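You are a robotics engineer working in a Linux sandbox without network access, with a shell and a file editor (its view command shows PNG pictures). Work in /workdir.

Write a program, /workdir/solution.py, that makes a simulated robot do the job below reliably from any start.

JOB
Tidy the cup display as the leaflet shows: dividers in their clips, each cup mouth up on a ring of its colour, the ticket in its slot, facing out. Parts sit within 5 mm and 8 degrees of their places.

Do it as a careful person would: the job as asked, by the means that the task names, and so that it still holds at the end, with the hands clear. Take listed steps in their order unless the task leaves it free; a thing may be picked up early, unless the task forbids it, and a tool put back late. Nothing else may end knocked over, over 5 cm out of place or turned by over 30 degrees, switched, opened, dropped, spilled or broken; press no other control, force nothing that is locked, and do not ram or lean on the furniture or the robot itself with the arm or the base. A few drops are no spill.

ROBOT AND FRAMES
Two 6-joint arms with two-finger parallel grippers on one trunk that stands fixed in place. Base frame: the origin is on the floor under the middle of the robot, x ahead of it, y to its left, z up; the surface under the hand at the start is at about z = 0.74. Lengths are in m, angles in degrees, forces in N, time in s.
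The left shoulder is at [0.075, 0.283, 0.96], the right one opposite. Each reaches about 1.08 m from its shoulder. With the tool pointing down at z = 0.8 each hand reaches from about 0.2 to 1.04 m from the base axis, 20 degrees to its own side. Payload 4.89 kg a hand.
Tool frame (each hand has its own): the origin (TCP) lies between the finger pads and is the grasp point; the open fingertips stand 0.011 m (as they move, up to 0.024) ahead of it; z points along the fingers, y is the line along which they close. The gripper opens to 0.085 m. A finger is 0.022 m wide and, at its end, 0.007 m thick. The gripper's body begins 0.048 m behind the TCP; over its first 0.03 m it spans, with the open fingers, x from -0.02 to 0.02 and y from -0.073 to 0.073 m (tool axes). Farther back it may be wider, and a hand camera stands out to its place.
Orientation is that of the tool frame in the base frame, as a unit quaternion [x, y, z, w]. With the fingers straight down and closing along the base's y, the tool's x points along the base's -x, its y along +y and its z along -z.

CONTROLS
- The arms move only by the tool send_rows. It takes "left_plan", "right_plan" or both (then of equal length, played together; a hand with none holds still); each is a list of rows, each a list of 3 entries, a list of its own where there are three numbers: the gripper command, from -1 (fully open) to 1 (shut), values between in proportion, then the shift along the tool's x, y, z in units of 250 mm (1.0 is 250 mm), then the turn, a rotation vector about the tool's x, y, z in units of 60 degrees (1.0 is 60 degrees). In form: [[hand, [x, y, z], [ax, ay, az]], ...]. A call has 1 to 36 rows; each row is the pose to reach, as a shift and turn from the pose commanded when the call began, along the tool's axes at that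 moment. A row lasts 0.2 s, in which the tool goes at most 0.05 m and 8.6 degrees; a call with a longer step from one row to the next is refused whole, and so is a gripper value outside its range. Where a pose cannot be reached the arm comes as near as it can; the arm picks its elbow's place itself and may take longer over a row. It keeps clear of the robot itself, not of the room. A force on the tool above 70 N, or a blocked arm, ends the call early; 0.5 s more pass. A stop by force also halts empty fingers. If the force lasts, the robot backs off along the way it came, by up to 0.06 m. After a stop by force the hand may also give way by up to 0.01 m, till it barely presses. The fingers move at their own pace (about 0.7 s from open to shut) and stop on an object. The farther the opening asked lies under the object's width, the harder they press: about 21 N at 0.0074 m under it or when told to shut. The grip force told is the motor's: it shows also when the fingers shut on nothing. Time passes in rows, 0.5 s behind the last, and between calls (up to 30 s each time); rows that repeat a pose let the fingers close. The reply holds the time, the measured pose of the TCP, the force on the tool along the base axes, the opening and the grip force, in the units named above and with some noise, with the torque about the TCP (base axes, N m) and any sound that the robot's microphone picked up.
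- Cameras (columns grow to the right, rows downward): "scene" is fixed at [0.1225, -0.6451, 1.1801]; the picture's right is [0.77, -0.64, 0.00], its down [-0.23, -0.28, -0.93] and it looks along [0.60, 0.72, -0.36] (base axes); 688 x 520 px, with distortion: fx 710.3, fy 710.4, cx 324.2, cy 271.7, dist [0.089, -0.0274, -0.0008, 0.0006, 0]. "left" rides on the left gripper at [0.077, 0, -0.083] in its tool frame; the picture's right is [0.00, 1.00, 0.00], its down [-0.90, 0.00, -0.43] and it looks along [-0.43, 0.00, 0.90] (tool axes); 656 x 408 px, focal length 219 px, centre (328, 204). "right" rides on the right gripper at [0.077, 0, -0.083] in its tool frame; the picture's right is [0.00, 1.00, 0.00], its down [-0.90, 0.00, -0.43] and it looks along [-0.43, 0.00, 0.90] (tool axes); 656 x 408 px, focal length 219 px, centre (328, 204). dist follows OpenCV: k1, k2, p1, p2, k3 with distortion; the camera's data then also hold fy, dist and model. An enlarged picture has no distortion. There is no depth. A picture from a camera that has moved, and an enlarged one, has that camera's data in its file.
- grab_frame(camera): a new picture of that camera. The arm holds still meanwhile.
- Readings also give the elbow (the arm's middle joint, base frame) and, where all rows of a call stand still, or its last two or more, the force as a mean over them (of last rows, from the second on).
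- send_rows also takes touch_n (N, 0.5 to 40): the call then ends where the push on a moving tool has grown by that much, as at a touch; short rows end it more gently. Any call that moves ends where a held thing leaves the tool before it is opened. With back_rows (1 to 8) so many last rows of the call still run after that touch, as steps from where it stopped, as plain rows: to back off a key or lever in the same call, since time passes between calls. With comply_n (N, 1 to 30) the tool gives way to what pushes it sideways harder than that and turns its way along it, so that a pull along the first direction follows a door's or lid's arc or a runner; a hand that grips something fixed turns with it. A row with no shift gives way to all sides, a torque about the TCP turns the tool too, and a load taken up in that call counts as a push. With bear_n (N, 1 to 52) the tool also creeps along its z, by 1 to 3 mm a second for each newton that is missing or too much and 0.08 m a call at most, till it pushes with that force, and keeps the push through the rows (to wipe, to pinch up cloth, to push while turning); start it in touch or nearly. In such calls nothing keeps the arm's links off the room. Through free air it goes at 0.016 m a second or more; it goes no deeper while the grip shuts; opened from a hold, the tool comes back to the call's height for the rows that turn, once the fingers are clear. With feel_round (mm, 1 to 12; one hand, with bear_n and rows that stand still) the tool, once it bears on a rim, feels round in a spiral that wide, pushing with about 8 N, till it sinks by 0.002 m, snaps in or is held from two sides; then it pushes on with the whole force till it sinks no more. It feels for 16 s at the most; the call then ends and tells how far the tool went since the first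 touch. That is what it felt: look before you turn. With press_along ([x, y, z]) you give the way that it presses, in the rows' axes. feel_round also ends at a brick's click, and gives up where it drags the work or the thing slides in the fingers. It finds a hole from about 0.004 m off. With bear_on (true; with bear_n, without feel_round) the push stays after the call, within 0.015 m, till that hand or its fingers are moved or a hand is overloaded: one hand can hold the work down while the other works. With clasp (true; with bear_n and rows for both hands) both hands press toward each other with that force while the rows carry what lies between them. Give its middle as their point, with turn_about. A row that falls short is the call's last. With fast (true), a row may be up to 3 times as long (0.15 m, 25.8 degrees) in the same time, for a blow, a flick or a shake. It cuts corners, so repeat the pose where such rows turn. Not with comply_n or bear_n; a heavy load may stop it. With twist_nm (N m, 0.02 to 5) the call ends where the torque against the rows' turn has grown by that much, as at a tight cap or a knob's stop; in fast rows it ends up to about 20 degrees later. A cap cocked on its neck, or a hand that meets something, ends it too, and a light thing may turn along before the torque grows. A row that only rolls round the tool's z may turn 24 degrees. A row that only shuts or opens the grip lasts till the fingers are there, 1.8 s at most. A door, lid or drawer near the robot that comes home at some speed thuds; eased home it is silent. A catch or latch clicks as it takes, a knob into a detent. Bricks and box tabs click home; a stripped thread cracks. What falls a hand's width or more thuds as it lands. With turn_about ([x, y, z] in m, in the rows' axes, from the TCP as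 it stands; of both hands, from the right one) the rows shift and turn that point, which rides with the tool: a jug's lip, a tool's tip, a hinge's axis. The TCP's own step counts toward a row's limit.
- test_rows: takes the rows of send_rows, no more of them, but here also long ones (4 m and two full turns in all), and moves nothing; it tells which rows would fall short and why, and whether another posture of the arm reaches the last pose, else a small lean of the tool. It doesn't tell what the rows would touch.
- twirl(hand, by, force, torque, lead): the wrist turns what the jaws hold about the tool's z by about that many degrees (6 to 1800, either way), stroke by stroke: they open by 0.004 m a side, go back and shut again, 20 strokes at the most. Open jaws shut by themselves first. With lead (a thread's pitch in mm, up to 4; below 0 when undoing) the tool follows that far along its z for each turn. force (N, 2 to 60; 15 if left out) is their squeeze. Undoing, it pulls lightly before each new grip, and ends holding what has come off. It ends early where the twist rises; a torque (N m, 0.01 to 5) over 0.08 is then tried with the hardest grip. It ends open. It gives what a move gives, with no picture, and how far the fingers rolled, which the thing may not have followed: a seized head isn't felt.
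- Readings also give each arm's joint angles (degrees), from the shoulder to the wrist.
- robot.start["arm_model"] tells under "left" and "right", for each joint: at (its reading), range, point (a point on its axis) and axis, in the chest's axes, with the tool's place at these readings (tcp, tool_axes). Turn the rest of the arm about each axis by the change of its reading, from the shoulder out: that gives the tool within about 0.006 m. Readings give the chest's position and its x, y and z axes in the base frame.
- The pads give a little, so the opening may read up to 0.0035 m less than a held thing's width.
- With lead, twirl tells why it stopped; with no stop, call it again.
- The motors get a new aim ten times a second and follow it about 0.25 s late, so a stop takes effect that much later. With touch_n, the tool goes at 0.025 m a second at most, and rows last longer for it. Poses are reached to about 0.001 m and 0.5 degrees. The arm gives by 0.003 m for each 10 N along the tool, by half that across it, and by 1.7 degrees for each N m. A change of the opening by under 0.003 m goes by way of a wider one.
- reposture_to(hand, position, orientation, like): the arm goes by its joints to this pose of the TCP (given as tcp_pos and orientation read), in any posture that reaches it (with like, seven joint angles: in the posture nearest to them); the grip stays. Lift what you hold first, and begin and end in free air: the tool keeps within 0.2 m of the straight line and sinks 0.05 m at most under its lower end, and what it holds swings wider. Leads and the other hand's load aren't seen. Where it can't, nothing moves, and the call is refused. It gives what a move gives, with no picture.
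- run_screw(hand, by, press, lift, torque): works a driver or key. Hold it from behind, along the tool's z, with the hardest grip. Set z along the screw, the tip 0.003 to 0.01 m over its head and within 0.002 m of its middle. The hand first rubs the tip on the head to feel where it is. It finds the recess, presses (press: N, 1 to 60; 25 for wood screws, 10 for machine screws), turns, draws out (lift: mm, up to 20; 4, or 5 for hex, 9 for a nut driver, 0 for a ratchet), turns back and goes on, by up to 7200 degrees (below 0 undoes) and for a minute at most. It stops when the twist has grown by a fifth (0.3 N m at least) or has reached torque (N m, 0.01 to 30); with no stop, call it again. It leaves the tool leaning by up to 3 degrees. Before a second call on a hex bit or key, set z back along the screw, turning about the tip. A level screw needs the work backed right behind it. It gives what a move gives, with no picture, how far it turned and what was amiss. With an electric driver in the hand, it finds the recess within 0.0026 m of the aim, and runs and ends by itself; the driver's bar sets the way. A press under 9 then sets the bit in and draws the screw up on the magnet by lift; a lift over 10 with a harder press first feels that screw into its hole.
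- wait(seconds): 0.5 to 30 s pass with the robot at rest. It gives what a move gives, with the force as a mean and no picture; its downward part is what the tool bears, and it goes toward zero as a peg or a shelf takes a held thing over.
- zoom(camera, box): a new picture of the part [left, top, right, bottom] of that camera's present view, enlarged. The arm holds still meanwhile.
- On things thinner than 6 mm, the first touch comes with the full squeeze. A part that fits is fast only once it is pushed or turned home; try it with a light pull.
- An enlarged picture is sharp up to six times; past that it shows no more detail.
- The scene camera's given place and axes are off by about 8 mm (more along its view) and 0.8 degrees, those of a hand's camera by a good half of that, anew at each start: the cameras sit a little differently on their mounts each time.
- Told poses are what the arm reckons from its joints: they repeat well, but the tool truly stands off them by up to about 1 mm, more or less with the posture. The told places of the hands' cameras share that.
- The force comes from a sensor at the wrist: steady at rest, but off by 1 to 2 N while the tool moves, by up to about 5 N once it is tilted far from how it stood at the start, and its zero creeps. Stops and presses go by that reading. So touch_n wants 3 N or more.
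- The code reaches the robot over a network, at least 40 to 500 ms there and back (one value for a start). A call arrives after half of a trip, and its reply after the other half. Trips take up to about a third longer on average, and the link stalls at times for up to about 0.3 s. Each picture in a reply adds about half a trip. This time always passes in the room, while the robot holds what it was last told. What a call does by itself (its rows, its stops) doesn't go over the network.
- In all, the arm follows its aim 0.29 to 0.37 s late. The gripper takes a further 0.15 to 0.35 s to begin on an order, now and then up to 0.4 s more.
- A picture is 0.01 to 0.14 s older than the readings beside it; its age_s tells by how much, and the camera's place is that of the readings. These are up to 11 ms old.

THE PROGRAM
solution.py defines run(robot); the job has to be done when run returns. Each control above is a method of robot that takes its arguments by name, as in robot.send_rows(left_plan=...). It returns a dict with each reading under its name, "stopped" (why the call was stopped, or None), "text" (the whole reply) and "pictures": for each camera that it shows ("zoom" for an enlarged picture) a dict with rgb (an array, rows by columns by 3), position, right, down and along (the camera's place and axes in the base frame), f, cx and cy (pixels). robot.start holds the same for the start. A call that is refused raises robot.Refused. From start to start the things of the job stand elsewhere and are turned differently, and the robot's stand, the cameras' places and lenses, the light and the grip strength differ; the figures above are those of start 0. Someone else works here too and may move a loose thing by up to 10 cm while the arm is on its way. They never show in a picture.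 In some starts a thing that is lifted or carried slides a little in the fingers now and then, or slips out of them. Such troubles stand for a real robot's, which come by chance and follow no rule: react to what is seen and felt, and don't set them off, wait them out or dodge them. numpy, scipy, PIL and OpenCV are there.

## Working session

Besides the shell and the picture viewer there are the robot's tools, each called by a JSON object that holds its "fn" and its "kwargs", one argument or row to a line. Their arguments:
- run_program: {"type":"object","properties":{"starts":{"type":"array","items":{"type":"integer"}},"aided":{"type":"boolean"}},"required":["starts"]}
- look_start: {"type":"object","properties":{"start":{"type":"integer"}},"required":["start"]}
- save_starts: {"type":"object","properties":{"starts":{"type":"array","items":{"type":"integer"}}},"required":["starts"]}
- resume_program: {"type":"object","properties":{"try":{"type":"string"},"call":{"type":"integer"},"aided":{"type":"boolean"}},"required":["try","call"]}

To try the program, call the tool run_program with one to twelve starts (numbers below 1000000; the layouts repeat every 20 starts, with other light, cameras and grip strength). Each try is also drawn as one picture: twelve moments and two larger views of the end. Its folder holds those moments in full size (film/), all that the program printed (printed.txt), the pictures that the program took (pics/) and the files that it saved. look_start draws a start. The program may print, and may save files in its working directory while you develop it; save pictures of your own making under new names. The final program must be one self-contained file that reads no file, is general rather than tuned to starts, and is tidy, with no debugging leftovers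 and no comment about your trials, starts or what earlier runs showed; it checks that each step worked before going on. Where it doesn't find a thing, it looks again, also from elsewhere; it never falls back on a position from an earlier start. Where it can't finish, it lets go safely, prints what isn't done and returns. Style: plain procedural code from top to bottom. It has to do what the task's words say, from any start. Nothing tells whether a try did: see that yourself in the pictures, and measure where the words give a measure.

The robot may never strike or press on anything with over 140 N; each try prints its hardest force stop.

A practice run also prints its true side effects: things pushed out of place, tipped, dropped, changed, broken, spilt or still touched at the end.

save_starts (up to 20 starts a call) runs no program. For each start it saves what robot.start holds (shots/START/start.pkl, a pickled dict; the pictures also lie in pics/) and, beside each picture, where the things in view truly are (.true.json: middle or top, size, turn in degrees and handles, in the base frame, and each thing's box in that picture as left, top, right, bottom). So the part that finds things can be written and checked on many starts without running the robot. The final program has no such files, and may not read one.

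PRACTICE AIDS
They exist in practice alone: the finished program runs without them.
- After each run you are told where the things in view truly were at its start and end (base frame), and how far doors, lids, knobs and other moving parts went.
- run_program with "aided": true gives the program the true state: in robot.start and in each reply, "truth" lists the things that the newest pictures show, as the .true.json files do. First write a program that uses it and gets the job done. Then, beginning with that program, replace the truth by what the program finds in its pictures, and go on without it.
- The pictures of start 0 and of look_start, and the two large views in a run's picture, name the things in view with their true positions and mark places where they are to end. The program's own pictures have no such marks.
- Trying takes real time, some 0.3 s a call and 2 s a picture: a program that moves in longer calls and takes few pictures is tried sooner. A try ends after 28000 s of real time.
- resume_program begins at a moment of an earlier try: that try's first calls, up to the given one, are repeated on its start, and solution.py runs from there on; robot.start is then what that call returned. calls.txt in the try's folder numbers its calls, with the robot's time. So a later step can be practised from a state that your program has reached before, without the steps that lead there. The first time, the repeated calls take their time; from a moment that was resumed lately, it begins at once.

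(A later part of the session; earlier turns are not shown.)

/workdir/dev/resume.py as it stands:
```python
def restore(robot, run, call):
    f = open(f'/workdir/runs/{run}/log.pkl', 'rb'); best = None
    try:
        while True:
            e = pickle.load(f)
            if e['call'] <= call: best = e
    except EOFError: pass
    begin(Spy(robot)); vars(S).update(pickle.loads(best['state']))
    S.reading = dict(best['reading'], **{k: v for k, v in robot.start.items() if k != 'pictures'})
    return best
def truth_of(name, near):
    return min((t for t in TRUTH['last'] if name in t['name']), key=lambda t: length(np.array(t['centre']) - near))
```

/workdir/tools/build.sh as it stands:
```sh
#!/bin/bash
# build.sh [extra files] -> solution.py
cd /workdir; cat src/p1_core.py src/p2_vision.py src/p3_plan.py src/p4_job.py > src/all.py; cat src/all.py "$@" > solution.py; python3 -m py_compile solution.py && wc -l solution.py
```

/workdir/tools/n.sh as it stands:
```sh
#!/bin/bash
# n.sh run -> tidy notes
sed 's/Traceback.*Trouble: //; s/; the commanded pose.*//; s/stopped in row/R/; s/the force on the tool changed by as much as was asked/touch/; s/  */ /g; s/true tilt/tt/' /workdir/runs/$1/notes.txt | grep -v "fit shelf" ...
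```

```bash
cd /workdir; cat src/p2_vision.py
```

```text
# ---------------------------------------------------------------- pictures

def camera(view):
    return view.tool @ CAMERA @ S.mount[view.hand]


def project(view, points):
    """The pixels of points, and how far ahead of the camera they lie."""
    pose = camera(view)
    local = (points - pose[:3, 3]) @ pose[:3, :3]
    depth = np.maximum(local[..., 2], 1e-3)
    return local[..., :2] / depth[..., None] * view.f + view.centre, depth


def pixel(image, pixels):
    rows, columns = image.shape
    return image[np.clip(pixels[..., 1] + 0.5, 0, rows - 1).astype(int),
                 np.clip(pixels[..., 0] + 0.5, 0, columns - 1).astype(int)]


def view_of(hand, picture, within=np.inf):
    """A picture as maps of light and of each colour, with the part that the robot leaves free up to that depth."""
    axes = np.array([picture["right"], picture["down"], picture["along"]]).T
    pose = tool(hand)
    pose[:3, :3] = Rotation.from_matrix(axes @ CAMERA[:3, :3].T).as_matrix()
    view = SimpleNamespace(hand=hand, tool=pose, f=picture["f"], centre=np.array([picture["cx"], picture["cy"]]) - 0.5)
    rgb = cv2.GaussianBlur(picture["rgb"].astype(np.float32) + 1, (0, 0), 0.6)
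    free = np.ones(rgb.shape[:2], np.uint8)
    balls = np.vstack([placed(pose, gripper_balls(opening(hand))[:-4]),
                       robot_balls(OTHER[hand], tool(OTHER[hand]), opening(OTHER[hand]))])
    for centre, depth, radius in zip(*project(view, balls[:, :3]), balls[:, 3]):
        if radius + 0.015 < depth < within and length(centre - view.centre) < 2.5 * view.f:
            cv2.circle(free, tuple(centre.round().astype(int).tolist()), int((radius + 0.002) / depth * view.f), 0, -1)
    beside = cv2.erode(free, np.ones((61, 61))) == 0
    black = cv2.dilate(np.uint8(beside & (rgb.max(2) < 0.25 * np.percentile(rgb, 80))), np.ones((5, 5)))
    view.free = np.pad(((free > 0) & (black == 0))[3:-3, 3:-3], 3)
    if hand not in S.white:
        plain = rgb[view.free & (rgb.min(2) > 0.7 * rgb.max(2))]
        S.white[hand] = np.median(plain[plain[:, 1] > np.median(plain[:, 1])], axis=0)
    rgb = rgb / S.white[hand]
    hue, saturation, value = cv2.split(cv2.cvtColor(rgb, cv2.COLOR_RGB2HSV))
    view.maps, view.shows = {"light": np.log(rgb.mean(2) + 0.05) * 0.6, "dark": -rgb.min(2)}, {}
    for colour, (middle, spread) in HUES.items():
        match = np.clip((spread - abs(wrapped(hue - middle))) / 5 + 0.5, 0, 1)
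        view.maps[colour] = match * saturation * value
        view.shows[colour] = np.uint8((match > 0.5) & (saturation > 0.35) & (value > 0.1))
    ridges = cv2.morphologyEx(np.log(rgb.min(2) + 0.05), cv2.MORPH_TOPHAT, np.ones((7, 7)))
    view.rims = cv2.dilate(np.uint8(ridges > 0.12), np.ones((3, 3)))
    return view


def look(hand, target=None):
    """A new view. Given a target, the parts of the robot behind it don't count as in the way."""
    within = np.inf if target is None else (inverse(tool(hand) @ CAMERA) @ target.pose)[2, 3] - 0.005
    return view_of(hand, S.robot.grab_frame(camera=hand)["pictures"][hand], within)


def in_sight(view, points, obstacles):
    """Which points lie in the free part of the picture with none of the obstacles before them."""
    clear = pixel(view.free, project(view, points)[0])
    for solid in obstacles:
        eye = (camera(view)[:3, 3] - solid.pose[:3, 3]) @ solid.pose[:3, :3]
        rays = (points - solid.pose[:3, 3]) @ solid.pose[:3, :3] - eye + 1e-9
        near, far = (-solid.half - eye) / rays, (solid.half - eye) / rays
        enter, leave = np.minimum(near, far).max(-1), np.maximum(near, far).min(-1)
        hidden = (enter < leave) & (enter < 0.995) & (leave > 0)
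        if solid.cup:
            inside = eye + np.linspace(enter[hidden], np.minimum(leave[hidden], 1), 9)[..., None] * rays[hidden]
            hidden[hidden] = (length(inside[..., :2]) < cup_radius(inside[..., 2]) + 0.003).any(0)
        clear = clear & ~hidden
    return clear


# ---------------------------------------------------------------- fitting outlines to edges

def cup_outline(cup, eye):
    edges = []
    off_axis, cone = length(eye[:2]), cup_radius(eye[2])
    if off_axis - cone > 0.15 * length(eye):
        span = np.degrees(np.arccos(np.clip(cone / off_axis, -1, 1)))
        heights = np.linspace(-0.02, 0.022, 8)
        for side in (-1, 1):
            out = toward(heading(eye) + side * span)
            edges.append((cup.colour, np.outer(cup_radius(heights), out) + np.outer(heights, UP), UP + 0.1 * out, out))
        out = toward(heading(eye) + np.linspace(-0.75, 0.75, 10) * span)
        overhang = 0.0012 * np.clip(eye[2] / off_axis, 0, 2)
        for height, side in ((CUP_PRINT[0], -1), (CUP_PRINT[1] - overhang, 1)):
            edges.append((cup.colour, out * cup_radius(height) + height * UP, np.cross(UP, out), side * UP))
    if eye[2] - CUP_HALF > 0.35 * length(eye):
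        out = toward(np.arange(0, 360, 6))
        edges.append(("light", out * (CUP_RIM - 0.0023) + (CUP_HALF - 0.0008) * UP, np.cross(UP, out), -out))
    return edges


def plate_outline(plate, eye):
    half, axes, edges = PLATE_HALF[plate.kind], np.eye(3), []
    for (a, b), sign_a, sign_b in product(((0, 1), (0, 2), (1, 2)), (-1, 1), (-1, 1)):
        if (sign_a * eye[a] > half[a]) != (sign_b * eye[b] > half[b]):
            along, out = axes[3 - a - b], sign_a * axes[a] + sign_b * axes[b]
            shares = np.linspace(-0.85, 0.85, int(np.clip(along @ half * 800, 2, 20)))
            edges.append(("red", (out + np.outer(shares, along)) * half, along, out))
    return edges


def rings_outline():
    out = toward(np.arange(0, 360, 15))
    return [("dark", ring + out * radius, np.cross(UP, out), side * out)
            for ring in RINGS for radius, side in zip(RING_RADII, (-1, 1))]


def outline(thing, view):
    """The edges that the view should show, as (map, points, their direction, the side on which the map is lower)."""
    if thing.kind == "shelf":
        return rings_outline()
    eye = (inverse(thing.pose) @ camera(view))[:3, 3]
    return cup_outline(thing, eye) if thing.kind == "cup" else plate_outline(thing, eye)


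def find_edges(view, thing, margin, obstacles):
    """Seeks the thing's outline within the margin of where it is expected.

    Gives the outline's points in the thing's frame, for each the normal of the plane through the
    camera and the edge found, in the camera's frame, and whether an edge was there at all.
    """
    found = [np.zeros((0, 7))]
    for name, points, along, out in outline(thing, view):
        pixels, depth = project(view, carried(thing.pose, points))
        tangent = unit(project(view, carried(thing.pose, points + 1e-4 * along))[0] - pixels)
        normal = tangent[:, ::-1] * [1, -1]
        outward = project(view, carried(thing.pose, points + 1e-4 * out))[0] - pixels
        normal *= np.sign((outward * normal).sum(1))[:, None]
        span = float(np.clip(margin * view.f / np.median(depth), 2, 40))
        offsets = np.arange(-int(2 * span) - 2, int(2 * span) + 3) / 2
        spots = pixels[:, None] + normal[:, None] * offsets[:, None]
        profile = sum(ndimage.map_coordinates(view.maps[name], (spots + side * tangent[:, None]).T[::-1], order=1).T
                      for side in (-1, 0, 1)) / 3
        drop = -ndimage.gaussian_filter1d(profile, 1.2, axis=1, order=1, mode="nearest") * 2
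        peaks = (drop[:, 1:-1] > drop[:, :-2]) & (drop[:, 1:-1] >= drop[:, 2:]) & pixel(view.free, spots[:, 1:-1])
        strength = drop[:, 1:-1] * peaks
        best = (strength * np.exp(-(offsets[1:-1] / span) ** 2)).argmax(1)
        before, peak, after = (drop[np.arange(len(best)), best + k] for k in range(3))
        offset = offsets[best + 1] + np.clip((after - before) / (4 * (2 * peak - before - after) + 1e-9), -0.25, 0.25)
        ray = np.c_[(pixels + normal * offset[:, None] - view.centre) / view.f, np.ones(len(best))]
        plane = unit(np.cross(ray, np.c_[tangent, np.zeros(len(best))]))
        there = strength[np.arange(len(best)), best] > 0.02
        found.append(np.c_[points, plane, there][in_sight(view, carried(thing.pose, points), obstacles)])
    found = np.vstack(found)
    return found[:, :3], found[:, 3:6], found[:, 6] > 0


def edge_misses(view, pose, points, planes):
    """How far the points lie off their edges, in units of what a picture can tell."""
    local = carried(inverse(camera(view)) @ pose, points)
    return (local * planes).sum(1) / np.hypot(0.0004, 0.5 * local[:, 2] / view.f)


def nudge(values):
    return shift(values[:3]) @ turn(values[3:])


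def fit(thing, views, play, obstacles=(), margins=(0.009, 0.005, 0.0025), frame=None):
    """Moves the thing's outline onto the edges that the views show.

    play tells how far it may shift along and turn about the axes of the frame, which are the
    base's unless given. Returns the fitted thing, with the share of its outline that was seen.
    """
    thing = SimpleNamespace(**vars(thing))
    frame = shift(thing.pose[:3, 3]) if frame is None else frame
    start, free = inverse(frame) @ thing.pose, np.flatnonzero(play)
    scales = np.diag(play)[free]
    values = np.zeros(len(free))
    for margin in margins:
        edges = [(view, *find_edges(view, thing, margin, obstacles)) for view in views]

        def misses(trial):
            pose = frame @ nudge(trial @ scales) @ start
            return np.concatenate([edge_misses(view, pose, points[there], planes[there])
                                   for view, points, planes, there in edges] + [trial])

        for _ in range(3 if len(free) else 0):
            now = misses(values)
            slopes = np.array([(misses(values + 1e-3 * axis) - now) / 1e-3 for axis in np.eye(len(free))])
            weights = 1 / (1 + (now * 0.002 / margin) ** 2)
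            weights[-len(free):] = 1
            values = values - np.linalg.solve(slopes * weights @ slopes.T, slopes * weights @ now)
        thing.pose = frame @ nudge(values @ scales) @ start
    hits = np.concatenate([there & (abs(edge_misses(view, thing.pose, points, planes)) < 2)
                           for view, points, planes, there in edges])
    thing.expected, thing.seen = len(hits), hits.sum() / max(len(hits), 15)
    return thing


# ---------------------------------------------------------------- finding the shelf

def plan_map(view, image, spots):
    """What an image shows at spots of the room, and whether they are in the free part of it."""
    pixels = project(view, spots)[0]
    return pixel(image, pixels), pixel(view.free, pixels)


def tally(views, masks, spots):
    """For each spot, the sum of what the masks show there, and in how many views it falls on their free part."""
    counts = np.zeros((2,) + spots.shape[:-1], np.float32)
    for view, mask in zip(views, masks):
        shown, free = plan_map(view, mask, spots)
        counts += shown * free, free
    return counts


def search_shelf(view):
    """The shelf by its nine rings, but for which side is its front. None if they don't show."""
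    cell = 0.002
    spots = grid(np.arange(0.2, 1.15, cell), np.arange(-0.6, 0.6, cell), [S.table + FLOOR])[:, :, 0]
    radius = length(grid(np.arange(-15, 16), np.arange(-15, 16))) * cell
    ring = np.float32(np.exp(-((radius - np.mean(RING_RADII)) / 0.003) ** 2))
    shade, free = plan_map(view, view.maps["dark"], spots)
    likeness = np.pad(cv2.matchTemplate(shade, ring, cv2.TM_CCOEFF_NORMED), 15) * free
    likeness = cv2.dilate(likeness, np.ones((3, 3))) * 0.8 + 0.2 * likeness
    best = (0.72, None)
    for yaw in range(-45, 45, 2):
        steps = np.round(carried(about("z", yaw), RINGS)[:, :2] / cell).astype(int)
        total = sum(np.roll(likeness, -step, (0, 1)) for step in steps) / len(RINGS)
        if total.max() > best[0]:
            best = (total.max(), shift(spots[np.unravel_index(total.argmax(), total.shape)]) @ about("z", yaw))
    if best[1] is None:
        return None
    shelf = SimpleNamespace(kind="shelf", pose=best[1], likeness=best[0])
    return fit(shelf, [view], [0.01, 0.01, 0, 0, 0, 3], margins=(0.006, 0.003))


def face_shelf(views):
    """Turns the shelf's frame by quarters till the ticket's dark holder lies at its front."""
    sides = S.shelf.pose @ about("z", np.arange(4) * 90)
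    holder = grid([SLOT_X - 0.003, SLOT_X + 0.003], np.linspace(-0.03, 0.03, 9), [SLOT_DEPTH]).reshape(-1, 3)
    darkness, free = tally(views, [view.maps["dark"] + 1 for view in views], carried(sides, holder)).sum(-1)
    S.shelf.pose = sides[(darkness / (free + 1e-9)).argmax()]


def ring_colours(views):
    circle = toward(np.arange(0, 360, 10)) * np.mean(RING_RADII)
    spots = carried(S.shelf.pose, RINGS[:, None] + circle)
    amounts = [tally(views, [view.maps[colour] for view in views], spots)[0].sum(1) for colour in CUP_COLOURS]
    return [CUP_COLOURS[index] for index in np.argmax(amounts, axis=0)]


def calibrate(views):
    """Finds how the two cameras sit on their mounts, together with the shelf's pose."""
    start, values = S.shelf.pose, np.zeros(16)
    scales = np.array([0.01, 0.01, 0.005, 3] + 2 * [0.005, 0.005, 0.008, 0.7, 0.7, 0.7])

    def adopt(trial):
        real = trial * scales
        S.shelf.pose = start @ shift(real[:3]) @ about("z", real[3])
        S.mount = {"left": nudge(real[4:10]), "right": nudge(real[10:])}

    def misses(trial, edges):
        adopt(trial)
        return np.concatenate([edge_misses(view, S.shelf.pose, points[there], planes[there])
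                               for view, points, planes, there in edges] + [trial])

    for margin in (0.01, 0.008, 0.005, 0.003, 0.002):
        edges = [(view, *find_edges(view, S.shelf, margin, ())) for view in views]
        values = least_squares(misses, values, args=(edges,), loss="soft_l1", f_scale=margin * 300, max_nfev=12).x
        adopt(values)
    S.table = S.shelf.pose[2, 3] - FLOOR
    return np.median(abs(misses(values, edges)))


def shelf_solids():
    return [solid_box(S.shelf.pose, low, high) for low, high in SHELF_PARTS]


# ---------------------------------------------------------------- finding the leaflet

def find_leaflet(views):
    """The leaning plane behind the shelf on which the pictures of all views agree, as a frame at its foot."""
    lights = [view.maps["light"] for view in views]
    prints = [cv2.GaussianBlur(light, (0, 0), 2) - cv2.GaussianBlur(light, (0, 0), 6) for light in lights]
    x, y = S.shelf.pose[:2, 3]
    sheet = grid([0], np.arange(-0.42, 0.42, 0.005), np.arange(0.08, LEAFLET_LENGTH, 0.005))[0]

    def frame(values):
        return shift([values[0] / 100, y, S.table]) @ about("z", values[1]) @ about("y", values[2])

    def agreement(values):
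        spots = carried(frame(values), sheet)
        shades, free = np.array([plan_map(view, image, spots) for view, image in zip(views, prints)]).swapaxes(0, 1)
        shades = np.clip(shades, -0.05, 0.05) * free
        columns = (shades.sum(0) ** 2 - (shades ** 2).sum(0)).sum(1) / ((free.sum(0) ** 2).sum(1) + 50)
        return np.convolve(columns, np.ones(round(LEAFLET_WIDTH / 0.005)), "same")

    foot = max(np.arange(x * 100 + 10, x * 100 + 40, 0.7), key=lambda foot: agreement([foot, 0, 30]).max())
    simplex = np.array([foot, 0, 30]) + np.vstack([np.zeros(3), np.diag([0.5, 2, 2])])
    values = minimize(lambda trial: -agreement(trial).max(), simplex[0], method="Nelder-Mead",
                      options={"initial_simplex": simplex, "maxfev": 60}).x
    middle = sheet[agreement(values).argmax(), 0, 1]
    return frame(values) @ shift([0, middle, 0])


# ---------------------------------------------------------------- finding the dividers and the ticket

def search_rack(kind, views, obstacles):
    """Thin red plates of this kind that stand in the rack, the best first."""
    cell, half = 0.002, PLATE_HALF[kind]
    top = S.table + RACK_FLOOR + 2 * half[2]
    spots = grid(np.arange(0.3, 1.05, cell), np.arange(-0.7, 0.7, cell), [top - 0.006, top + 0.008])
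    shown, free = tally(views, [cv2.dilate(view.shows["red"], np.ones((3, 3))) for view in views], spots)
    red = np.float32(0.5 ** (free - shown) * (free > 1))
    reach = int(half[0] / cell) + 10
    offsets = grid(np.arange(-reach, reach + 1), np.arange(-reach, reach + 1), [0])[:, :, 0] * cell
    best, best_yaw, plates = np.zeros(spots.shape[:2]), np.zeros(spots.shape[:2]), []
    for yaw in range(-90, 90, 3):
        along, across = abs(offsets @ toward(yaw)), abs(offsets @ toward(yaw + 90))
        line = (along < half[0]) & (across < 0.0015)
        flanks = (along < half[0]) & (abs(across - 0.011) < 0.0015)
        ends = (abs(along - half[0] - 0.01) < 0.007) & (across < 0.0015)
        kernel = line / line.sum() - flanks / flanks.sum() - 0.5 * ends / ends.sum()
        score = cv2.filter2D(red[..., 0], -1, kernel) - cv2.filter2D(red[..., 1], -1, line / line.sum())
        best, best_yaw = np.maximum(best, score), np.where(score > best, yaw, best_yaw)
    while best.max() > 0.2 and len(plates) < 3:
        index = np.unravel_index(best.argmax(), best.shape)
        pose = shift([*spots[index][0, :2], top - half[2]]) @ about("z", best_yaw[index])
        plates.append(SimpleNamespace(kind=kind, pose=pose, read=kind == "divider"))
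        local = abs(carried(inverse(pose), spots[:, :, 0]))
        best[(local[..., 0] < 2 * half[0]) & (local[..., 1] < 0.025)] = 0
    return [fit(plate, views, [0.01, 0.01, 0.0001, 0.5, 0.1, 3],
                obstacles + rack_under(plate) + [solid_of(other) for other in plates if other is not plate])
            for plate in plates]


def rack_under(plate):
    half = PLATE_HALF[plate.kind]
    foot = shift([*plate.pose[:2, 3], S.table]) @ about("z", heading(plate.pose[:3, 0]))
    return [solid_box(foot, [-half[0] - beyond, -wide, 0], [half[0] + beyond, wide, high])
            for beyond, wide, high in ((0.002, 0.0048, 0.026), (0.02, 0.024, RACK_FLOOR))]


def plate_likeness(kind, poses, views, masks):
    """How well plates at the poses explain the red: 1 if it is all over their faces and nowhere round them."""
    half, face = PLATE_HALF[kind], grid(np.linspace(-1, 1, 7), [0], np.linspace(-1, 1, 4)).reshape(-1, 3)
    border = face[abs(face).max(1) > 0.99]
    along = np.cross(np.trunc(border), [0, 1, 0])
    sums = np.zeros((2, 2, len(poses)))
    for view, (red, telling) in zip(views, masks):
        eye = np.einsum("ni,nij->nj", camera(view)[:3, 3] - poses[:, :3, 3], poses[:, :3, :3])
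        outward = unit(np.cross(eye[:, None] * np.sign(eye[:, None, 1:2]), along))
        parts = (face * (half - 0.004), abs(unit(eye)[:, 1])), (border * half + 0.007 * outward, 0.7)
        for part, (points, weight) in enumerate(parts):
            pixels = project(view, carried(poses, points))[0]
            counts = np.array([pixel(red, pixels), pixel(telling, pixels)]).sum(-1)
            sums[part] += counts * weight * (0.3 / length(eye)) ** 2
    return sums[0, 0] / (sums[0, 1] + 3) - (sums[1, 0] + 1) / (sums[1, 1] + 3)


def fit_plate(plate, views, obstacles, play=(0.005, 0.005, 0.005, 5, 5, 5)):
    return fit(plate, views, play, obstacles, margins=(0.006, 0.004, 0.0025), frame=plate.pose)


def settle_plate(plate, views, obstacles):
    """Fits a plate in any pose, and takes it as flat on its floor if it very nearly is."""
    free = fit_plate(plate, views, obstacles)
    spot, axes, half = free.pose[:3, 3], free.pose[:3, :3], PLATE_HALF[plate.kind]
    height = floor_under([spot])[0] + half[1]
    if abs(spot[2] - height) + abs(axes[2]) @ (half * [1, 0, 1]) > 0.004:
        return free
    free.pose = shift([*spot[:2], height]) @ about("z", heading(axes[:, 0])) @ about("x", 90 * np.sign(axes[2, 1]))
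    return fit_plate(free, views, obstacles, [0.003, 0, 0.003, 0, 2, 0])


def read_print(plate, views, obstacles):
    """Turns the plate's frame so that z points to its top and y out of a printed face, if the views show that.

    A divider has a border along its foot, the ticket a line of letters under its top.
    """
    (x, y, _), (height, clear) = PLATE_HALF[plate.kind], PRINT_LINE[plate.kind]
    poses = plate.pose @ turn([[0, 0, 0], [0, 180, 0], [0, 0, 180], [180, 0, 0]])
    line = grid(np.arange(-0.8 * x, 0.8 * x, 0.001), [y], height + np.array([-0.0015, 0, 0.0015]))[:, 0]
    points = carried(poses[:, None], line)
    sums = np.zeros((2, len(poses)))
    for view in views:
        rays, shade = camera(view)[:3, 3] - poses[:, :3, 3], plan_map(view, view.maps["light"], points)[0]
        sharpness = np.maximum((unit(rays) * poses[:, :3, 1]).sum(1), 0) * (0.22 / length(rays)) ** 2
        weights = in_sight(view, points, obstacles) * sharpness[:, None, None] ** 2
        marks = np.minimum(abs(shade - ndimage.median_filter(shade, (1, 13, 1))), 0.06)
        sums += (marks * weights).mean((1, 2)), weights.mean((1, 2))
    contrast = sums[0] / (sums[1] + 0.02)
    best = contrast.argmax()
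    if contrast[best] > max(clear, 2 * contrast[best ^ 1]):
        plate.pose, plate.read = poses[best], True


# ---------------------------------------------------------------- finding the cups

def resting_poses(floor):
    """A cup upright, upside down, and lying every way round, over the origin."""
    lying = raised(about("z", np.arange(0, 360, 20)) @ about("y", CUP_LYING[0]), CUP_LYING[1])
    return raised(np.concatenate([raised(about("y", [0, 180]), CUP_HALF), lying]), floor)


def cup_likeness(poses, views, masks):
    """How well cups at the poses explain the views: 1 if their rims show, and their colour on their walls only."""
    out, rim = toward(np.arange(0, 360, 36)), toward(np.arange(0, 360, 24)) * (CUP_RIM - 0.0012) + (CUP_HALF - 0.0015) * UP
    wall = np.vstack([out * cup_radius(z) + z * UP for z in (-0.019, 0.002, 0.022)])
    normals = np.vstack([out] * 3)
    halo = wall + 0.007 * normals
    ends = np.vstack([out[::2] * 0.65 * cup_radius(z) + z * UP for z in (-0.034, 0.034)])
    points = carried(poses, np.vstack([wall, halo, ends, rim]))
    sums = np.zeros((2, 2, len(poses)))
    for view, (coloured, telling) in zip(views, masks):
        eye = np.einsum("ni,nij->nj", camera(view)[:3, 3] - poses[:, :3, 3], poses[:, :3, :3])
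        facing, nearness = unit(eye) @ (normals - 0.1 * UP).T, (0.3 / length(eye))[:, None] ** 2
        weights = np.c_[np.maximum(facing, 0), 0.5 * (abs(facing) < 0.4), unit(eye)[:, 2:] * np.sign(ends[:, 2]) > -0.1]
        pixels, rim_pixels = np.split(project(view, points)[0], [-len(rim)], 1)
        weights = weights * (pixel(telling, pixels) + 0.1 * pixel(view.free, pixels)) * nearness
        shown = pixel(coloured, pixels) * weights
        for part, columns in enumerate((slice(len(wall)), slice(len(wall), None))):
            sums[part] += shown[:, columns].sum(1), weights[:, columns].sum(1)
        weights = 0.6 * np.maximum(unit(eye)[:, 2:], 0) * pixel(view.free, rim_pixels) * nearness
        sums[0] += (pixel(view.rims, rim_pixels) * weights).sum(1), weights.sum(1)
    return sums[0, 0] / (sums[0, 1] + 3) - sums[1, 0] / (sums[1, 1] + 3)


def floor_under(spots):
    local = carried(inverse(S.shelf.pose), np.asarray(spots))
    low, high = SHELF_PARTS[0]
    return S.table + FLOOR * ((local[..., :2] > low[:2]) & (local[..., :2] < high[:2])).all(-1)


def fit_cup(cup, views, obstacles=(), **options):
    """Fits a cup that rests as it did before."""
    upright = abs(cup.pose[2, 2]) > 0.95
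    return fit(cup, views, [0.01, 0.01, 0, 0, 0, 0 if upright else 15], obstacles, **options)


def settle_cup(cup, views, obstacles):
    """Fits a cup in any pose, and takes it as at rest on its floor if it very nearly is."""
    cup = fit_cup(cup, views, obstacles, margins=(0.012, 0.008))
    free = fit(cup, views, [0.008, 0.008, 0.008, 10, 10, 0], obstacles, frame=cup.pose)
    x, y, z = free.pose[:3, 3]
    rests = resting_poses(floor_under([[x, y, z]])[0])[:3]
    rests = shift([x, y, 0]) @ about("z", heading(free.pose[:3, 2])) @ rests
    rest = rests[abs(tilt(rests) - tilt(free.pose)).argmin()]
    if abs(tilt(rest) - tilt(free.pose)) > 7 or abs(rest[2, 3] - z) > 0.004:
        free.pose = shift([x, y, z]) @ about("z", heading(free.pose[:3, 2])) @ about("y", tilt(free.pose))
        return free
    free.pose = rest
    return fit_cup(free, views, obstacles, margins=(0.004, 0.0025))


# ---------------------------------------------------------------- finding things wherever they lie

def unexplained(view, colour, known):
    """Where a view shows a colour besides the known things, and the part of it that nothing else covers."""
    shown = ndimage.binary_fill_holes(view.shows[colour]) if colour == "red" else view.shows[colour] > 0
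    unlike, alike = sum(view.shows[name] for name in HUES if name != colour), np.zeros(shown.shape, np.uint8)
    for thing in known:
        if thing.kind == "cup":
            points = thing_balls(thing)[:, :3] * 1.15
        else:
            points = grid([-1, 1], [-1, 1], [-1, 1]).reshape(-1, 3) * (PLATE_HALF[thing.kind] + 0.002)
        corners, depth = project(view, carried(thing.pose, points))
        if depth.min() > 0.03:
            shares = colour in ([thing.colour] if thing.kind == "cup" else ["red", "orange"])
            cover = alike if shares else unlike
            cv2.fillConvexPoly(cover, cv2.convexHull(np.int32(corners)), 1)
    telling = view.free & (alike == 0) & (shown | (unlike == 0))
    return shown & telling, telling


def in_bounds(spots, room):
    """Which spots have that much room within the work area, once it is marked off."""
    return np.all([distance_to(solid, spots) > room for solid in S.fixed], axis=0) | (not S.area)


def spots_showing(views, masks, top):
    """Spots up to that height over the table, and in what share of the views each falls on what the masks show."""
    spots = grid(np.arange(0.25, 1.12, 0.011), np.arange(-0.6, 0.7, 0.011), S.table + np.arange(0.004, top, 0.015))
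    spots = spots[in_bounds(spots, 0.005)]
    shown, free = (tally(views, images, spots)[0] for images in zip(*masks))
    return spots, shown / (free + 1)


def climb(likeness, spots, leans, size):
    """The pose that scores best and its score, found by random steps from guesses at the spots."""
    turns = (about("z", np.arange(0, 360, 15))[:, None] @ about("x", leans)).reshape(-1, 4, 4)
    poses = shift(spots) @ S.chance.choice(turns, len(spots))
    for spread in np.geomspace(1, 0.1, 9):
        scores = likeness(poses)
        best = poses[np.argsort(-scores)[:30]]
        steps = S.chance.normal(size=(30, 30, 6)) * spread * np.repeat([0.008, 0.7 / size], 3)
        poses = np.concatenate([best, (best @ shift(steps[..., :3]) @ turn(steps[..., 3:])).reshape(-1, 4, 4)])
    return best[0], scores.max()


def search_fallen(kind, views, known, near=None):
    """A plate of this kind in any pose besides the known things, or None. It may be known to lie near a point."""
    masks = [unexplained(view, "red", known) for view in views]
    spots, share = spots_showing(views, masks, 0.1)
    if near is not None:
        share[length(spots - near) > 0.035] = -1
    pose, score = climb(lambda poses: plate_likeness(kind, poses, views, masks),
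                        S.chance.choice(spots[share >= 0.6 * share.max()], 9000),
                        [0, 45, 70, 90, 110, 135], length(PLATE_HALF[kind]))
    obstacles = shelf_solids() + S.racks + [solid_of(thing) for thing in known]
    plate = settle_plate(SimpleNamespace(kind=kind, pose=pose, read=False), views, obstacles)
    return plate if score > 0.45 and plate.seen > 0.6 else None


def search_cup(colour, views, known):
    """A cup of this colour in any pose besides the known things, also in or on another cup. None if none shows."""
    masks = [unexplained(view, colour, known) for view in views]
    blobs = [(cv2.dilate(cv2.erode(np.uint8(shown), np.ones((3, 3))), np.ones((13, 13))) & telling, telling)
             for shown, telling in masks]
    spots, share = spots_showing(views, blobs, 0.13)
    odds = share ** 3 * (spots[:, 2] > S.table + 0.015) + 1e-9
    obstacles = shelf_solids() + [solid_of(thing) for thing in known]

    def likeness(poses):
        middles = poses[:, :3, 3]
        apart = [length(middles - solid.pose[:3, 3]) > 0.012 if solid.cup else distance_to(solid, middles) > 0.018
                 for solid in obstacles] + [in_bounds(middles, 0.018), middles[:, 2] > S.table + 0.018]
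        return cup_likeness(poses, views, masks) * np.all(apart, axis=0)

    def merit(cup):
        return cup.seen + likeness(cup.pose[None])[0]

    def settled(colour, pose):
        return settle_cup(SimpleNamespace(kind="cup", colour=colour, pose=pose), views, obstacles)

    for _ in range(3):
        guesses = S.chance.choice(spots, 4000, p=odds / odds.sum()) + S.chance.uniform(-0.006, 0.006, (4000, 3))
        pose = climb(likeness, guesses, [0, 0, 35, 83, 83, 130, 180], 0.07)[0]
        mouth_up = climb(likeness, S.chance.normal(pose[:3, 3], 0.006, (1000, 3)), [0, 0, 15, 30, 45], 0.1)[0]
        cup = max((settled(colour, guess) for guess in (pose, pose @ about("x", 180), mouth_up)), key=merit)
        if cup.seen > 0.45 and merit(cup) > 1.08:
            if all(settled(other, cup.pose).seen < cup.seen for other in CUP_COLOURS if other != colour):
                return cup
        odds[length(spots - pose[:3, 3]) < 0.04] = 1e-9
    return None
```

```bash
cd /workdir; ls runs | tail -30; ls runs/043_start123; sed -n 40,70p runs/043_start123/calls.txt | cut -c1-200; tools/n.sh 045_start152 200 | tail -60
```

```text
029_start1
030_start1
031_start1
032_start100
032_start102
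032_start104
032_start107
032_start110
032_start119
033_start119
034_start121
034_start123
034_start130
034_start133
034_start135
034_start138
035_start121
036_start121
037_start121
038_start121
039_start121
040_start121
041_start121
042_start123
043_start123
044_start121
045_start141
045_start143
045_start147
045_start152
calls.txt
film
film.png
log.pkl
notes.txt
pics
printed.txt
solution.py
40 86.4 s grab_frame
41 90.0 s send_rows
42 90.3 s grab_frame
43 95.2 s send_rows
44 97.5 s send_rows
45 97.7 s grab_frame
46 98.9 s send_rows
47 101.8 s send_rows
48 103.7 s send_rows
49 105.2 s send_rows
50 106.3 s send_rows
51 110.2 s send_rows
52 111.9 s send_rows
53 113.2 s send_rows
54 113.4 s grab_frame
55 117.2 s send_rows
56 117.5 s grab_frame
57 120.7 s send_rows
58 121.0 s grab_frame
59 124.2 s send_rows
60 124.5 s grab_frame
61 128.2 s send_rows
62 128.4 s grab_frame
63 132.1 s send_rows
64 132.3 s grab_frame
65 137.4 s send_rows
66 141.7 s send_rows
67 141.9 s grab_frame
68 145.2 s send_rows
69 145.4 s grab_frame
70 148.8 s send_rows
[c517 v123 t991] done at [704.3 239.4 765.6] tilt 83.0 | err [ 0.3 -0.6 0.6] tt 83 yaw 60.0 [-0.7 -0.6 0. ]
[c517 v123 t991] == TAKE orange cup left lean 46 final 0 goal [0.705 0.24 0.772] tilt 0 score -5.5 at [704.3 239.4 765.6] tilt 83.0 | err [ 0.3 -0.6 0.6] tt 83 yaw 60.0
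[c519 v124 t994] fit cup seen 0.81/36 moved [0.3 0.1 0. ] 0.1
[c535 v125 t1014] fit cup seen 0.91/22 moved [-0.4 -0.1 0.2] 0.1
[c535 v125 t1014] gripped 0.0535 1.1 under -1.5
[c538 v126 t1019] fit cup seen 0.81/21 moved [-0. -0.1 -0.4] 0.2
[c540 v126 t1022] letgo 0.0535 0.2 [-1. 0.7 1.1] [-0. -0.6 -0. ]
[c543 v127 t1026] fit cup seen 0.86/36 moved [ 0.8 -0.6 0. ] 0.0
[c543 v127 t1026] done at [705.8 239.4 772.1] tilt 0.0 | err [-0.2 0.4 1.1] tt 0 yaw 89.0 [ 0.8 -0.6 0. ]
[c543 v127 t1026] == TAKE orange cup left lean 6 final 1 goal [0.626 0.015 0.784] tilt 0 score -0.0 at [705.8 239.4 772.1] tilt 0.0 | err [-0.2 0.4 1.1] tt 0 yaw 89.0
[c545 v128 t1029] fit cup seen 0.94/90 moved [ 0.2 -0.1 0. ] 0.0
[c549 v128 t1036] gripped 0.005 29.0 under 0
[c551 v128 t1040] ## INJECT orange cup [0.625 0.086 0.911]
[c555 v128 t1046] TROUBLE the orange cup has left the fingers | 
[c577 v138 t1093] STOCK True 12 [('divider', [0.693, -0.096, 0.798], 1), ('divider', [0.696, 0.124, 0.798], 2), ('ticket', [0.645, -0.339, 0.767], 1), ('green cup', [0.695, 0.08, 0.784], 0), ('green c
[c577 v138 t1093] == TAKE orange cup left lean 6 final 1 goal [0.626 0.015 0.784] tilt 0 score -6.9 at [627.4 81.3 800.7] tilt 1.0 | err [-0.6 0.3 0.7] tt 0 yaw 68.0
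[c580 v139 t1111] fit cup seen 0.91/68 moved [-0.3 -0.2 0. ] 0.0
[c584 v139 t1118] gripped 0.0043 29.0 under 0
[c587 v140 t1121] fit cup seen 0.72/64 moved [ 0.7 -0.4 -0.3] 2.3
[c587 v140 t1121] TROUBLE a green cup is not where it was | 
[c591 v140 t1127] letgo 0.0043 28.6 [-1.1 0.7 2.9] [ 0.1 -0.1 0.7]
[c594 v141 t1131] fit cup seen 0.96/68 moved [-0.4 -0.4 0. ] 0.0
[c594 v141 t1131] done at [626.6 80.6 800.7] tilt 1.0 | err [-0.4 -0.4 0.7] tt 0 yaw 69.0 [-0.4 -0.4 0. ]
[c618 v151 t1181] STOCK False 11 [('divider', [0.693, -0.096, 0.797], 1), ('divider', [0.696, 0.124, 0.798], 2), ('ticket', [0.645, -0.34, 0.766], 1), ('green cup', [0.695, 0.08, 0.784], 0), ('green c
[c640 v161 t1248] STOCK False 11 [('divider', [0.693, -0.096, 0.798], 1), ('divider', [0.696, 0.124, 0.798], 2), ('ticket', [0.645, -0.339, 0.767], 1), ('green cup', [0.695, 0.08, 0.784], 0), ('green 
[c640 v161 t1248] == TAKE orange cup left lean 6 final 1 goal [0.626 0.015 0.784] tilt 0 score -0.2 at [627. 81.1 800.9] tilt 0.8 | err [0. 0.1 0.9] tt 0 yaw 69.0
[c643 v162 t1288] fit cup seen 0.78/90 moved [-0. 0. 0.] 0.0
[c647 v162 t1300] gripped 0.0063 31.5 under 0
[c650 v163 t1302] fit cup seen 0.72/54 moved [0.5 0.3 1.3] 2.8
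[c652 v163 t1304] !! R 1 (left hand): touch
[c652 v163 t1305] letgo 0.0063 31.7 [-0.7 0.2 0.5] [-0. -0.1 16.4]
[c655 v164 t1309] fit cup seen 0.42/93 moved [-1. 1.2 0. ] 0.0
[c655 v164 t1309] TROUBLE the orange cup did not stay as it was set down | 
[c679 v174 t1360] STOCK True 12 [('divider', [0.693, -0.096, 0.798], 1), ('divider', [0.696, 0.124, 0.798], 2), ('ticket', [0.645, -0.339, 0.766], 5), ('green cup', [0.695, 0.08, 0.784], 0), ('green c
[c679 v174 t1360] == TAKE orange cup right lean 6 final 0 goal [0.455 0.015 0.772] tilt 0 score -12.6 at [627.2 15.8 801. ] tilt 0.6 | err [ 0.2 -0.2 1. ] tt 0 yaw 62.0
[c681 v175 t1380] fit cup seen 0.88/68 moved [ 0.2 -0.7 0. ] 0.0
[c685 v175 t1387] gripped 0.0043 29.0 under 0
[c688 v176 t1391] fit cup seen 0.75/63 moved [-0. 0.4 0.3] 2.0
[c688 v176 t1391] TROUBLE a green cup is not where it was | 
[c692 v176 t1399] letgo 0.0043 28.5 [ 0.1 -0.7 3.3] [-0.1 0.1 0.2]
[c695 v177 t1402] fit cup seen 0.91/68 moved [ 0.3 -0.1 0. ] 0.0
[c695 v177 t1402] done at [627.6 15.1 801. ] tilt 0.6 | err [-0.4 -0.9 1. ] tt 0 yaw 61.0 [ 0.3 -0.1 0. ]
[c719 v187 t1452] STOCK True 12 [('divider', [0.693, -0.096, 0.798], 1), ('divider', [0.696, 0.124, 0.798], 2), ('ticket', [0.645, -0.339, 0.766], 4), ('green cup', [0.695, 0.08, 0.784], 0), ('green c
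[c719 v187 t1452] == TAKE orange cup left lean 6 final 0 goal [0.455 0.015 0.772] tilt 0 score -12.5 at [627.4 15.9 801. ] tilt 0.7 | err [-0.6 -0.1 1. ] tt 0 yaw 61.0
[c722 v188 t1472] fit cup seen 0.91/69 moved [-0.3 0. 0. ] 0.0
[c726 v188 t1479] gripped 0.0043 29.1 under 0
[c729 v189 t1483] fit cup seen 0.72/61 moved [0.2 0.2 1.2] 0.6
[c729 v189 t1483] TROUBLE a green cup is not where it was | 
[c733 v189 t1491] letgo 0.0043 28.7 [-0.7 0. 2.5] [-0.1 0.5 0.5]
[c736 v190 t1495] fit cup seen 0.88/69 moved [-0.7 0.2 0. ] 0.0
[c736 v190 t1495] done at [626.4 16.1 801. ] tilt 0.7 | err [-0.6 0.1 -0. ] tt 0 yaw 61.0 [-0.7 0.2 0. ]
[c760 v200 t1545] STOCK True 12 [('divider', [0.693, -0.096, 0.797], 1), ('divider', [0.696, 0.124, 0.798], 2), ('ticket', [0.645, -0.34, 0.766], 1), ('green cup', [0.695, 0.08, 0.784], 0), ('green cu
[c760 v200 t1545] == TAKE orange cup left lean 6 final 0 goal [0.455 0.015 0.772] tilt 0 score -12.7 at [626.7 16. 801.1] tilt 0.6 | err [-0.3 -0. 0.1] tt 0 yaw 61.0
[c763 v201 t1565] fit cup seen 0.91/68 moved [-0.2 -0.1 0. ] 0.0
[c767 v201 t1572] gripped 0.0043 29.0 under 0
[c770 v202 t1576] fit cup seen 0.75/64 moved [ 0.8 -0. 0.7] 1.3
[c770 v202 t1576] TROUBLE NoneType: None | 
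[c774 v202 t1584] letgo 0.0043 29.0 [-0.6 0. 2.2] [ 0.4 -0. 0.3]
[c777 v203 t1587] fit cup seen 0.93/69 moved [0.8 0.3 0. ] 0.0
[c777 v203 t1587] done at [627.3 16.1 801.1] tilt 0.6 | err [-0.7 0.1 1.1] tt 0 yaw 60.0 [0.8 0.3 0. ]
```

```bash
cd /workdir; grep -h -A12 "TAKE ticket" runs/0[234]*/notes.txt 2>/dev/null | grep -E "done|letgo|!!" | cut -c1-170 | tail -70; cat tools/case.sh; cat dev/run_full.py
```

```text
[c413 v90 t724]    !! stopped in row 1 (right hand): the force on the tool changed by as much as was asked; the commanded pose now lies on the row's line, as far along as
[c413 v90 t726]    letgo 0.0041 28.9 [-0.4 -0.4  0.5] [-0.3  0.4  0.4]
[c417 v92 t730]    done at [500.6  10.7 772.7] tilt 0.5 | err [-0.4 -0.3 -0.3] true tilt 0 yaw -88.0 [ 0.2  0.6 -0.4]
[c612 v158 t1128]    !! stopped in row 1 (right hand): the force on the tool changed by as much as was asked; the commanded pose now lies on the row's line, as far along 
[c612 v158 t1130]    letgo 0.0039 25.4 [0.7 0.  1. ] [0.  0.4 0.2]
[c616 v160 t1133]    done at [678.6 185.1 772.6] tilt 0.8 | err [-0.4  0.1 -0.4] true tilt 0 yaw 176.0 [-0.1  0.2 -0.4]
[c416 v98 t764]    !! stopped in row 1 (right hand): the force on the tool changed by as much as was asked; the commanded pose now lies on the row's line, as far along as
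[c416 v98 t766]    letgo 0.004 24.0 [ 0.2 -0.8  0.7] [ 0.8  0.5 -0.2]
[c420 v100 t770]    done at [606.5 184.3 774.1] tilt 0.3 | err [0.5 0.3 1.1] true tilt 0 yaw -180.0 [0.8 1.1 1. ]
[c429 v93 t839]    !! stopped in row 1 (right hand): the force on the tool changed by as much as was asked; the commanded pose now lies on the row's line, as far along as
[c429 v93 t841]    letgo 0.0041 30.9 [-1.4 -0.1  0.6] [-0.1 -0.1 -0.7]
[c433 v95 t845]    done at [644.2  63.2 773.5] tilt 0.2 | err [ 0.2 -0.8  0.5] true tilt 0 yaw -89.0 [0.  0.3 0.3]
[c455 v101 t942]    !! stopped in row 1 (right hand): the force on the tool changed by as much as was asked; the commanded pose now lies on the row's line, as far along a
[c455 v101 t945]    letgo 0.0039 20.4 [0.2 0.9 2.6] [0.4 0.4 0.4]
[c459 v103 t948]    done at [721.1  29.6 772.3] tilt 0.7 | err [ 1.1  1.6 -0.7] true tilt 4 yaw 93.0 [-0.7  2.8 -1.1]
[c423 v98 t922]    !! stopped in row 1 (right hand): the force on the tool changed by as much as was asked; the commanded pose now lies on the row's line, as far along as
[c423 v98 t924]    letgo 0.004 31.7 [0.  0.7 2. ] [-0.1  0.2  0.2]
[c427 v100 t928]    done at [522.3  88.  773. ] tilt 0.7 | err [-0.7 -0.   0. ] true tilt 0 yaw -92.0 [ 0.3  0.5 -0.2]
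[c473 v96 t867]    !! stopped in row 1 (right hand): the force on the tool changed by as much as was asked; the commanded pose now lies on the row's line, as far along as
[c473 v96 t869]    letgo 0.0039 19.7 [0.3 1.8 1. ] [-0.4 -0.5 -0.8]
[c477 v98 t873]    done at [555.4  11.5 771.5] tilt 0.3 | err [-0.6 -0.5 -1.5] true tilt 0 yaw -89.0 [-0.2  0.6 -1.6]
[c453 v100 t776]    !! stopped in row 1 (left hand): the force on the tool changed by as much as was asked; the commanded pose now lies on the row's line, as far along as
[c453 v100 t778]    letgo 0.0039 31.9 [1.9 0.1 1.6] [ 0.5 -0.2  0.4]
[c457 v102 t781]    done at [564.2 227.2 773. ] tilt 0.4 | err [-0.8  1.2 -0. ] true tilt 0 yaw 179.0 [-0.5  0.9 -0.7]
[c489 v128 t800]    !! stopped in row 1 (right hand): the force on the tool changed by as much as was asked; the commanded pose now lies on the row's line, as far along a
[c489 v128 t802]    letgo 0.0041 21.0 [0.  0.1 0.6] [ 0.2  0.1 -1.3]
[c493 v130 t806]    done at [507.9  19.4 771.5] tilt 0.6 | err [ 0.9 -0.6 -1.5] true tilt 0 yaw -89.0 [-0.1 -0.  -2.2]
[c732 v179 t1278]    !! stopped in row 1 (right hand): the force on the tool changed by as much as was asked; the commanded pose now lies on the row's line, as far along 
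[c732 v179 t1280]    letgo 0.0039 19.5 [-0.8  0.8  0.1] [-0.6  0.5  0. ]
[c736 v181 t1283]    done at [563.3  28.2 772.7] tilt 1.0 | err [-0.7  0.2 -0.3] true tilt 0 yaw -92.0 [0.5 1.4 0.2]
[c722 v194 t1256]    !! stopped in row 1 (left hand): the force on the tool changed by as much as was asked; the commanded pose now lies on the row's line, as far along a
[c875 v259 t1444]    !! stopped in row 1 (left hand): the force on the tool changed by as much as was asked; the commanded pose now lies on the row's line, as far along a
[c546 v129 t978]    !! stopped in row 11 (left hand): the held thing left the tool; the commanded pose is now the measured one ['stopped in row 11 (left hand): the held t
[c651 v151 t1144]    !! None ['heard: thud']
[c586 v133 t993]    !! stopped in row 1 (right hand): the force on the tool changed by as much as was asked; the commanded pose now lies on the row's line, as far along a
[c586 v133 t995]    letgo 0.004 23.5 [ 0.4 -0.6  1. ] [ 0.2  0.5 -0.5]
[c604 v141 t1135]    !! stopped in row 1 (right hand): the force on the tool changed by as much as was asked; the commanded pose now lies on the row's line, as far along 
[c604 v141 t1137]    letgo 0.0041 30.1 [ 0.  -0.1 -0.2] [-0.1 -0.2 -0.8]
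[c829 v217 t1793]    !! stopped in row 1 (right hand): the force on the tool changed by as much as was asked; the commanded pose now lies on the row's line, as far along 
[c829 v217 t1795]    letgo 0.004 23.2 [-1.4 -1.7  0.6] [0.2 0.3 4.3]
[c615 v155 t1138]    !! stopped in row 1 (right hand): the force on the tool changed by as much as was asked; the commanded pose now lies on the row's line, as far along 
[c615 v155 t1140]    letgo 0.004 40.8 [-0.1  0.2  1.1] [-0.5  0.3  0.1]
[c924 v242 t1710]    !! stopped in row 1 (left hand): the force on the tool changed by as much as was asked; the commanded pose now lies on the row's line, as far along a
[c924 v242 t1712]    letgo 0.0041 18.4 [0.  0.6 1. ] [ 0.8  0.3 -0.3]
#!/bin/bash
cd /workdir; echo "[\"$1\", $2, \"$3\"]" > dev/case.json; tools/build.sh dev/wrap.py dev/spies.py dev/resume.py dev/run_case.py
_run = run
def end_check():
    T = TRUTH.get('last')
    if not T: return
    sh = [t for t in T if t['name'] == 'cup display shelf']
    if not sh: return
    yaw = sh[0]['yaw'] + 90; own = heading(S.shelf.pose[:3, 0])
    if abs(wrapped(own - yaw)) < 0.7: yaw = own
    F = shift([*sh[0]['centre'][:2], 0.752]) @ about('z', yaw) @ shift([0.0087, 0, 0])
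    out = []
    for step in places():
        for p in step:
            key = {'cup': getattr(p, 'colour', '') + ' paper cup', 'divider': 'shelf divider', 'ticket': 'cup price ticket'}[p.kind]
            ts = [t for t in T if t['name'] == key]
            g = (F @ p.spot)[:3, 3]
            if not ts: out.append('?'); continue
            t = min(ts, key=lambda t: length(np.array(t['centre']) - g))
            out.append(f"{length(np.array(t['centre']) - g) * 1000:.1f}" + (f"/{t['tilt']}" if t['tilt'] else '') + (f"y{wrapped(t['yaw'] - yaw - 90):.0f}" if p.kind == 'ticket' else ''))
    print('END', ' '.join(out))
def run(robot):
    t0 = time.time()
    try:
        _run(Spy(robot))
        end_check()
    except Exception:
        traceback.print_exc()
    import resource
    print('sim', S.reading['time'], 'real', round(time.time() - t0), 'calls', S.robot.calls, 'views', len(LOG), 'MB', resource.getrusage(resource.RUSAGE_SELF).ru_maxrss // 1024)
    dump()
```

```bash
cd /workdir; tools/n.sh 045_start147 220 | tail -32 | cut -c1-260
```

```text
[c788 v190 t1396] == TAKE orange cup left lean 6 final 1 goal [0.563 0.171 0.784] tilt 0 score -0.0 at [325.8 90.7 772. ] tilt 0.0 | err [-0.2 -0.3 1. ] tt 0 yaw 160.0
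[c790 v191 t1400] fit cup seen 0.91/91 moved [-0.5 0.4 0. ] 0.0
[c794 v191 t1406] gripped 0.0048 18.7 under 0
[c797 v192 t1411] fit cup seen 0.93/58 moved [-0.5 -0.2 1.6] 1.3
[c799 v192 t1415] letgo 0.0048 19.7 [-0.1 1. 1.1] [-0.1 0.3 0.2]
[c802 v193 t1419] fit cup seen 0.78/91 moved [-0.2 -0.2 0. ] 0.0
[c802 v193 t1419] done at [563.1 170.5 784. ] tilt 0.0 | err [-0.9 -0.5 1. ] tt 0 yaw 177.0 [-0.2 -0.2 0. ]
[c807 v195 t1431] fit ticket seen 1.00/80 moved [-0.7 -0.4 -0.9] 2.1
[c807 v195 t1431] read True
[c807 v195 t1431] == TAKE ticket left lean 0 final 1 goal [0.565 0.226 0.774] tilt 0 score -5.8 at [ 645.2 -240.3 766.2] tilt 1.2 | err [ 0.2 -0.3 -0.8] tt 0 yaw -180.0
[c811 v196 t1444] fit ticket seen 1.00/36 moved [ 0. -0.3 0. ] 0.3
[c815 v196 t1450] TROUBLE the ticket has left the fingers | 
[c839 v206 t1500] STOCK False 11 [('divider', [0.673, 0.1, 0.798], 2), ('green cup', [0.626, 0.036, 0.784], 0), ('green cup', [0.629, 0.101, 0.784], 0), ('blue cup', [0.497, 0.173, 0.784], 0), ('blue cup', [0.493, 0.04, 
[c861 v216 t1550] STOCK False 11 [('divider', [0.672, 0.1, 0.798], 1), ('green cup', [0.626, 0.036, 0.784], 0), ('green cup', [0.629, 0.101, 0.784], 0), ('blue cup', [0.497, 0.173, 0.784], 0), ('blue cup', [0.493, 0.04, 
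[c861 v216 t1550] TROUBLE a ticket is nowhere to be seen | 
[c883 v226 t1605] STOCK False 11 [('divider', [0.673, 0.1, 0.798], 1), ('green cup', [0.626, 0.036, 0.784], 0), ('green cup', [0.629, 0.101, 0.784], 0), ('blue cup', [0.497, 0.173, 0.784], 0), ('blue cup', [0.493, 0.04, 
[c903 v235 t1654] STOCK True 12 [('divider', [0.673, 0.101, 0.797], 1), ('green cup', [0.626, 0.036, 0.784], 0), ('green cup', [0.629, 0.101, 0.784], 0), ('blue cup', [0.497, 0.173, 0.784], 0), ('blue cup', [0.493, 0.04,
[c907 v237 t1673] fit ticket seen 1.00/80 moved [-0.8 -1. -1. ] 2.1
[c907 v237 t1673] read True
[c907 v237 t1673] == TAKE ticket left lean 0 final 1 goal [0.565 0.226 0.774] tilt 0 score -6.6 at [ 645.5 -240.3 766.2] tilt 0.8 | err [-0.5 -0.3 -0.8] tt 0 yaw 180.0
[c910 v238 t1686] fit ticket seen 1.00/36 moved [ 0. 0.1 -0. ] 0.3
[c914 v238 t1692] gripped 0.0041 18.0 under 0
[c919 v240 t1706] fit ticket seen 0.86/64 moved [ 1.1 -0. 3.6] 1.3
[c919 v240 t1706] held (True,) 0.0041 18.5 at [567. 225.3 854.7] tilt 1.4 | err [ 1. -0.7 2.7] tt 0 yaw 178.0
[c922 v242 t1708] fit ticket seen 0.92/50 moved [-0.5 0. -3.1] 0.3
[c922 v242 t1708] held (True,) 0.0041 18.5 at [564.6 226.8 792.9] tilt 0.3 | err [ 0.6 -0.2 -0.1] tt 1 yaw 178.0
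[c924 v242 t1710] !! R 1 (left hand): touch
[c924 v242 t1712] letgo 0.0041 18.4 [0. 0.6 1. ] [ 0.8 0.3 -0.3]
[c928 v244 t1715] fit ticket seen 0.91/85 moved [-1.6 2.8 -0.4] 4.4
[c928 v244 t1715] done at [564. 228.8 772.8] tilt 4.8 | err [-1. 0.8 -0.2] tt 7 yaw 178.0 [-0.9 3. -0.7]
[c935 v247 t1729] STOCK True 12 [('divider', [0.672, 0.1, 0.797], 1), ('green cup', [0.626, 0.036, 0.784], 0), ('green cup', [0.628, 0.101, 0.784], 0), ('blue cup', [0.497, 0.173, 0.784], 0), ('blue cup', [0.493, 0.039, 
[c935 v247 t1729] TROUBLE NoneType: None | 
```

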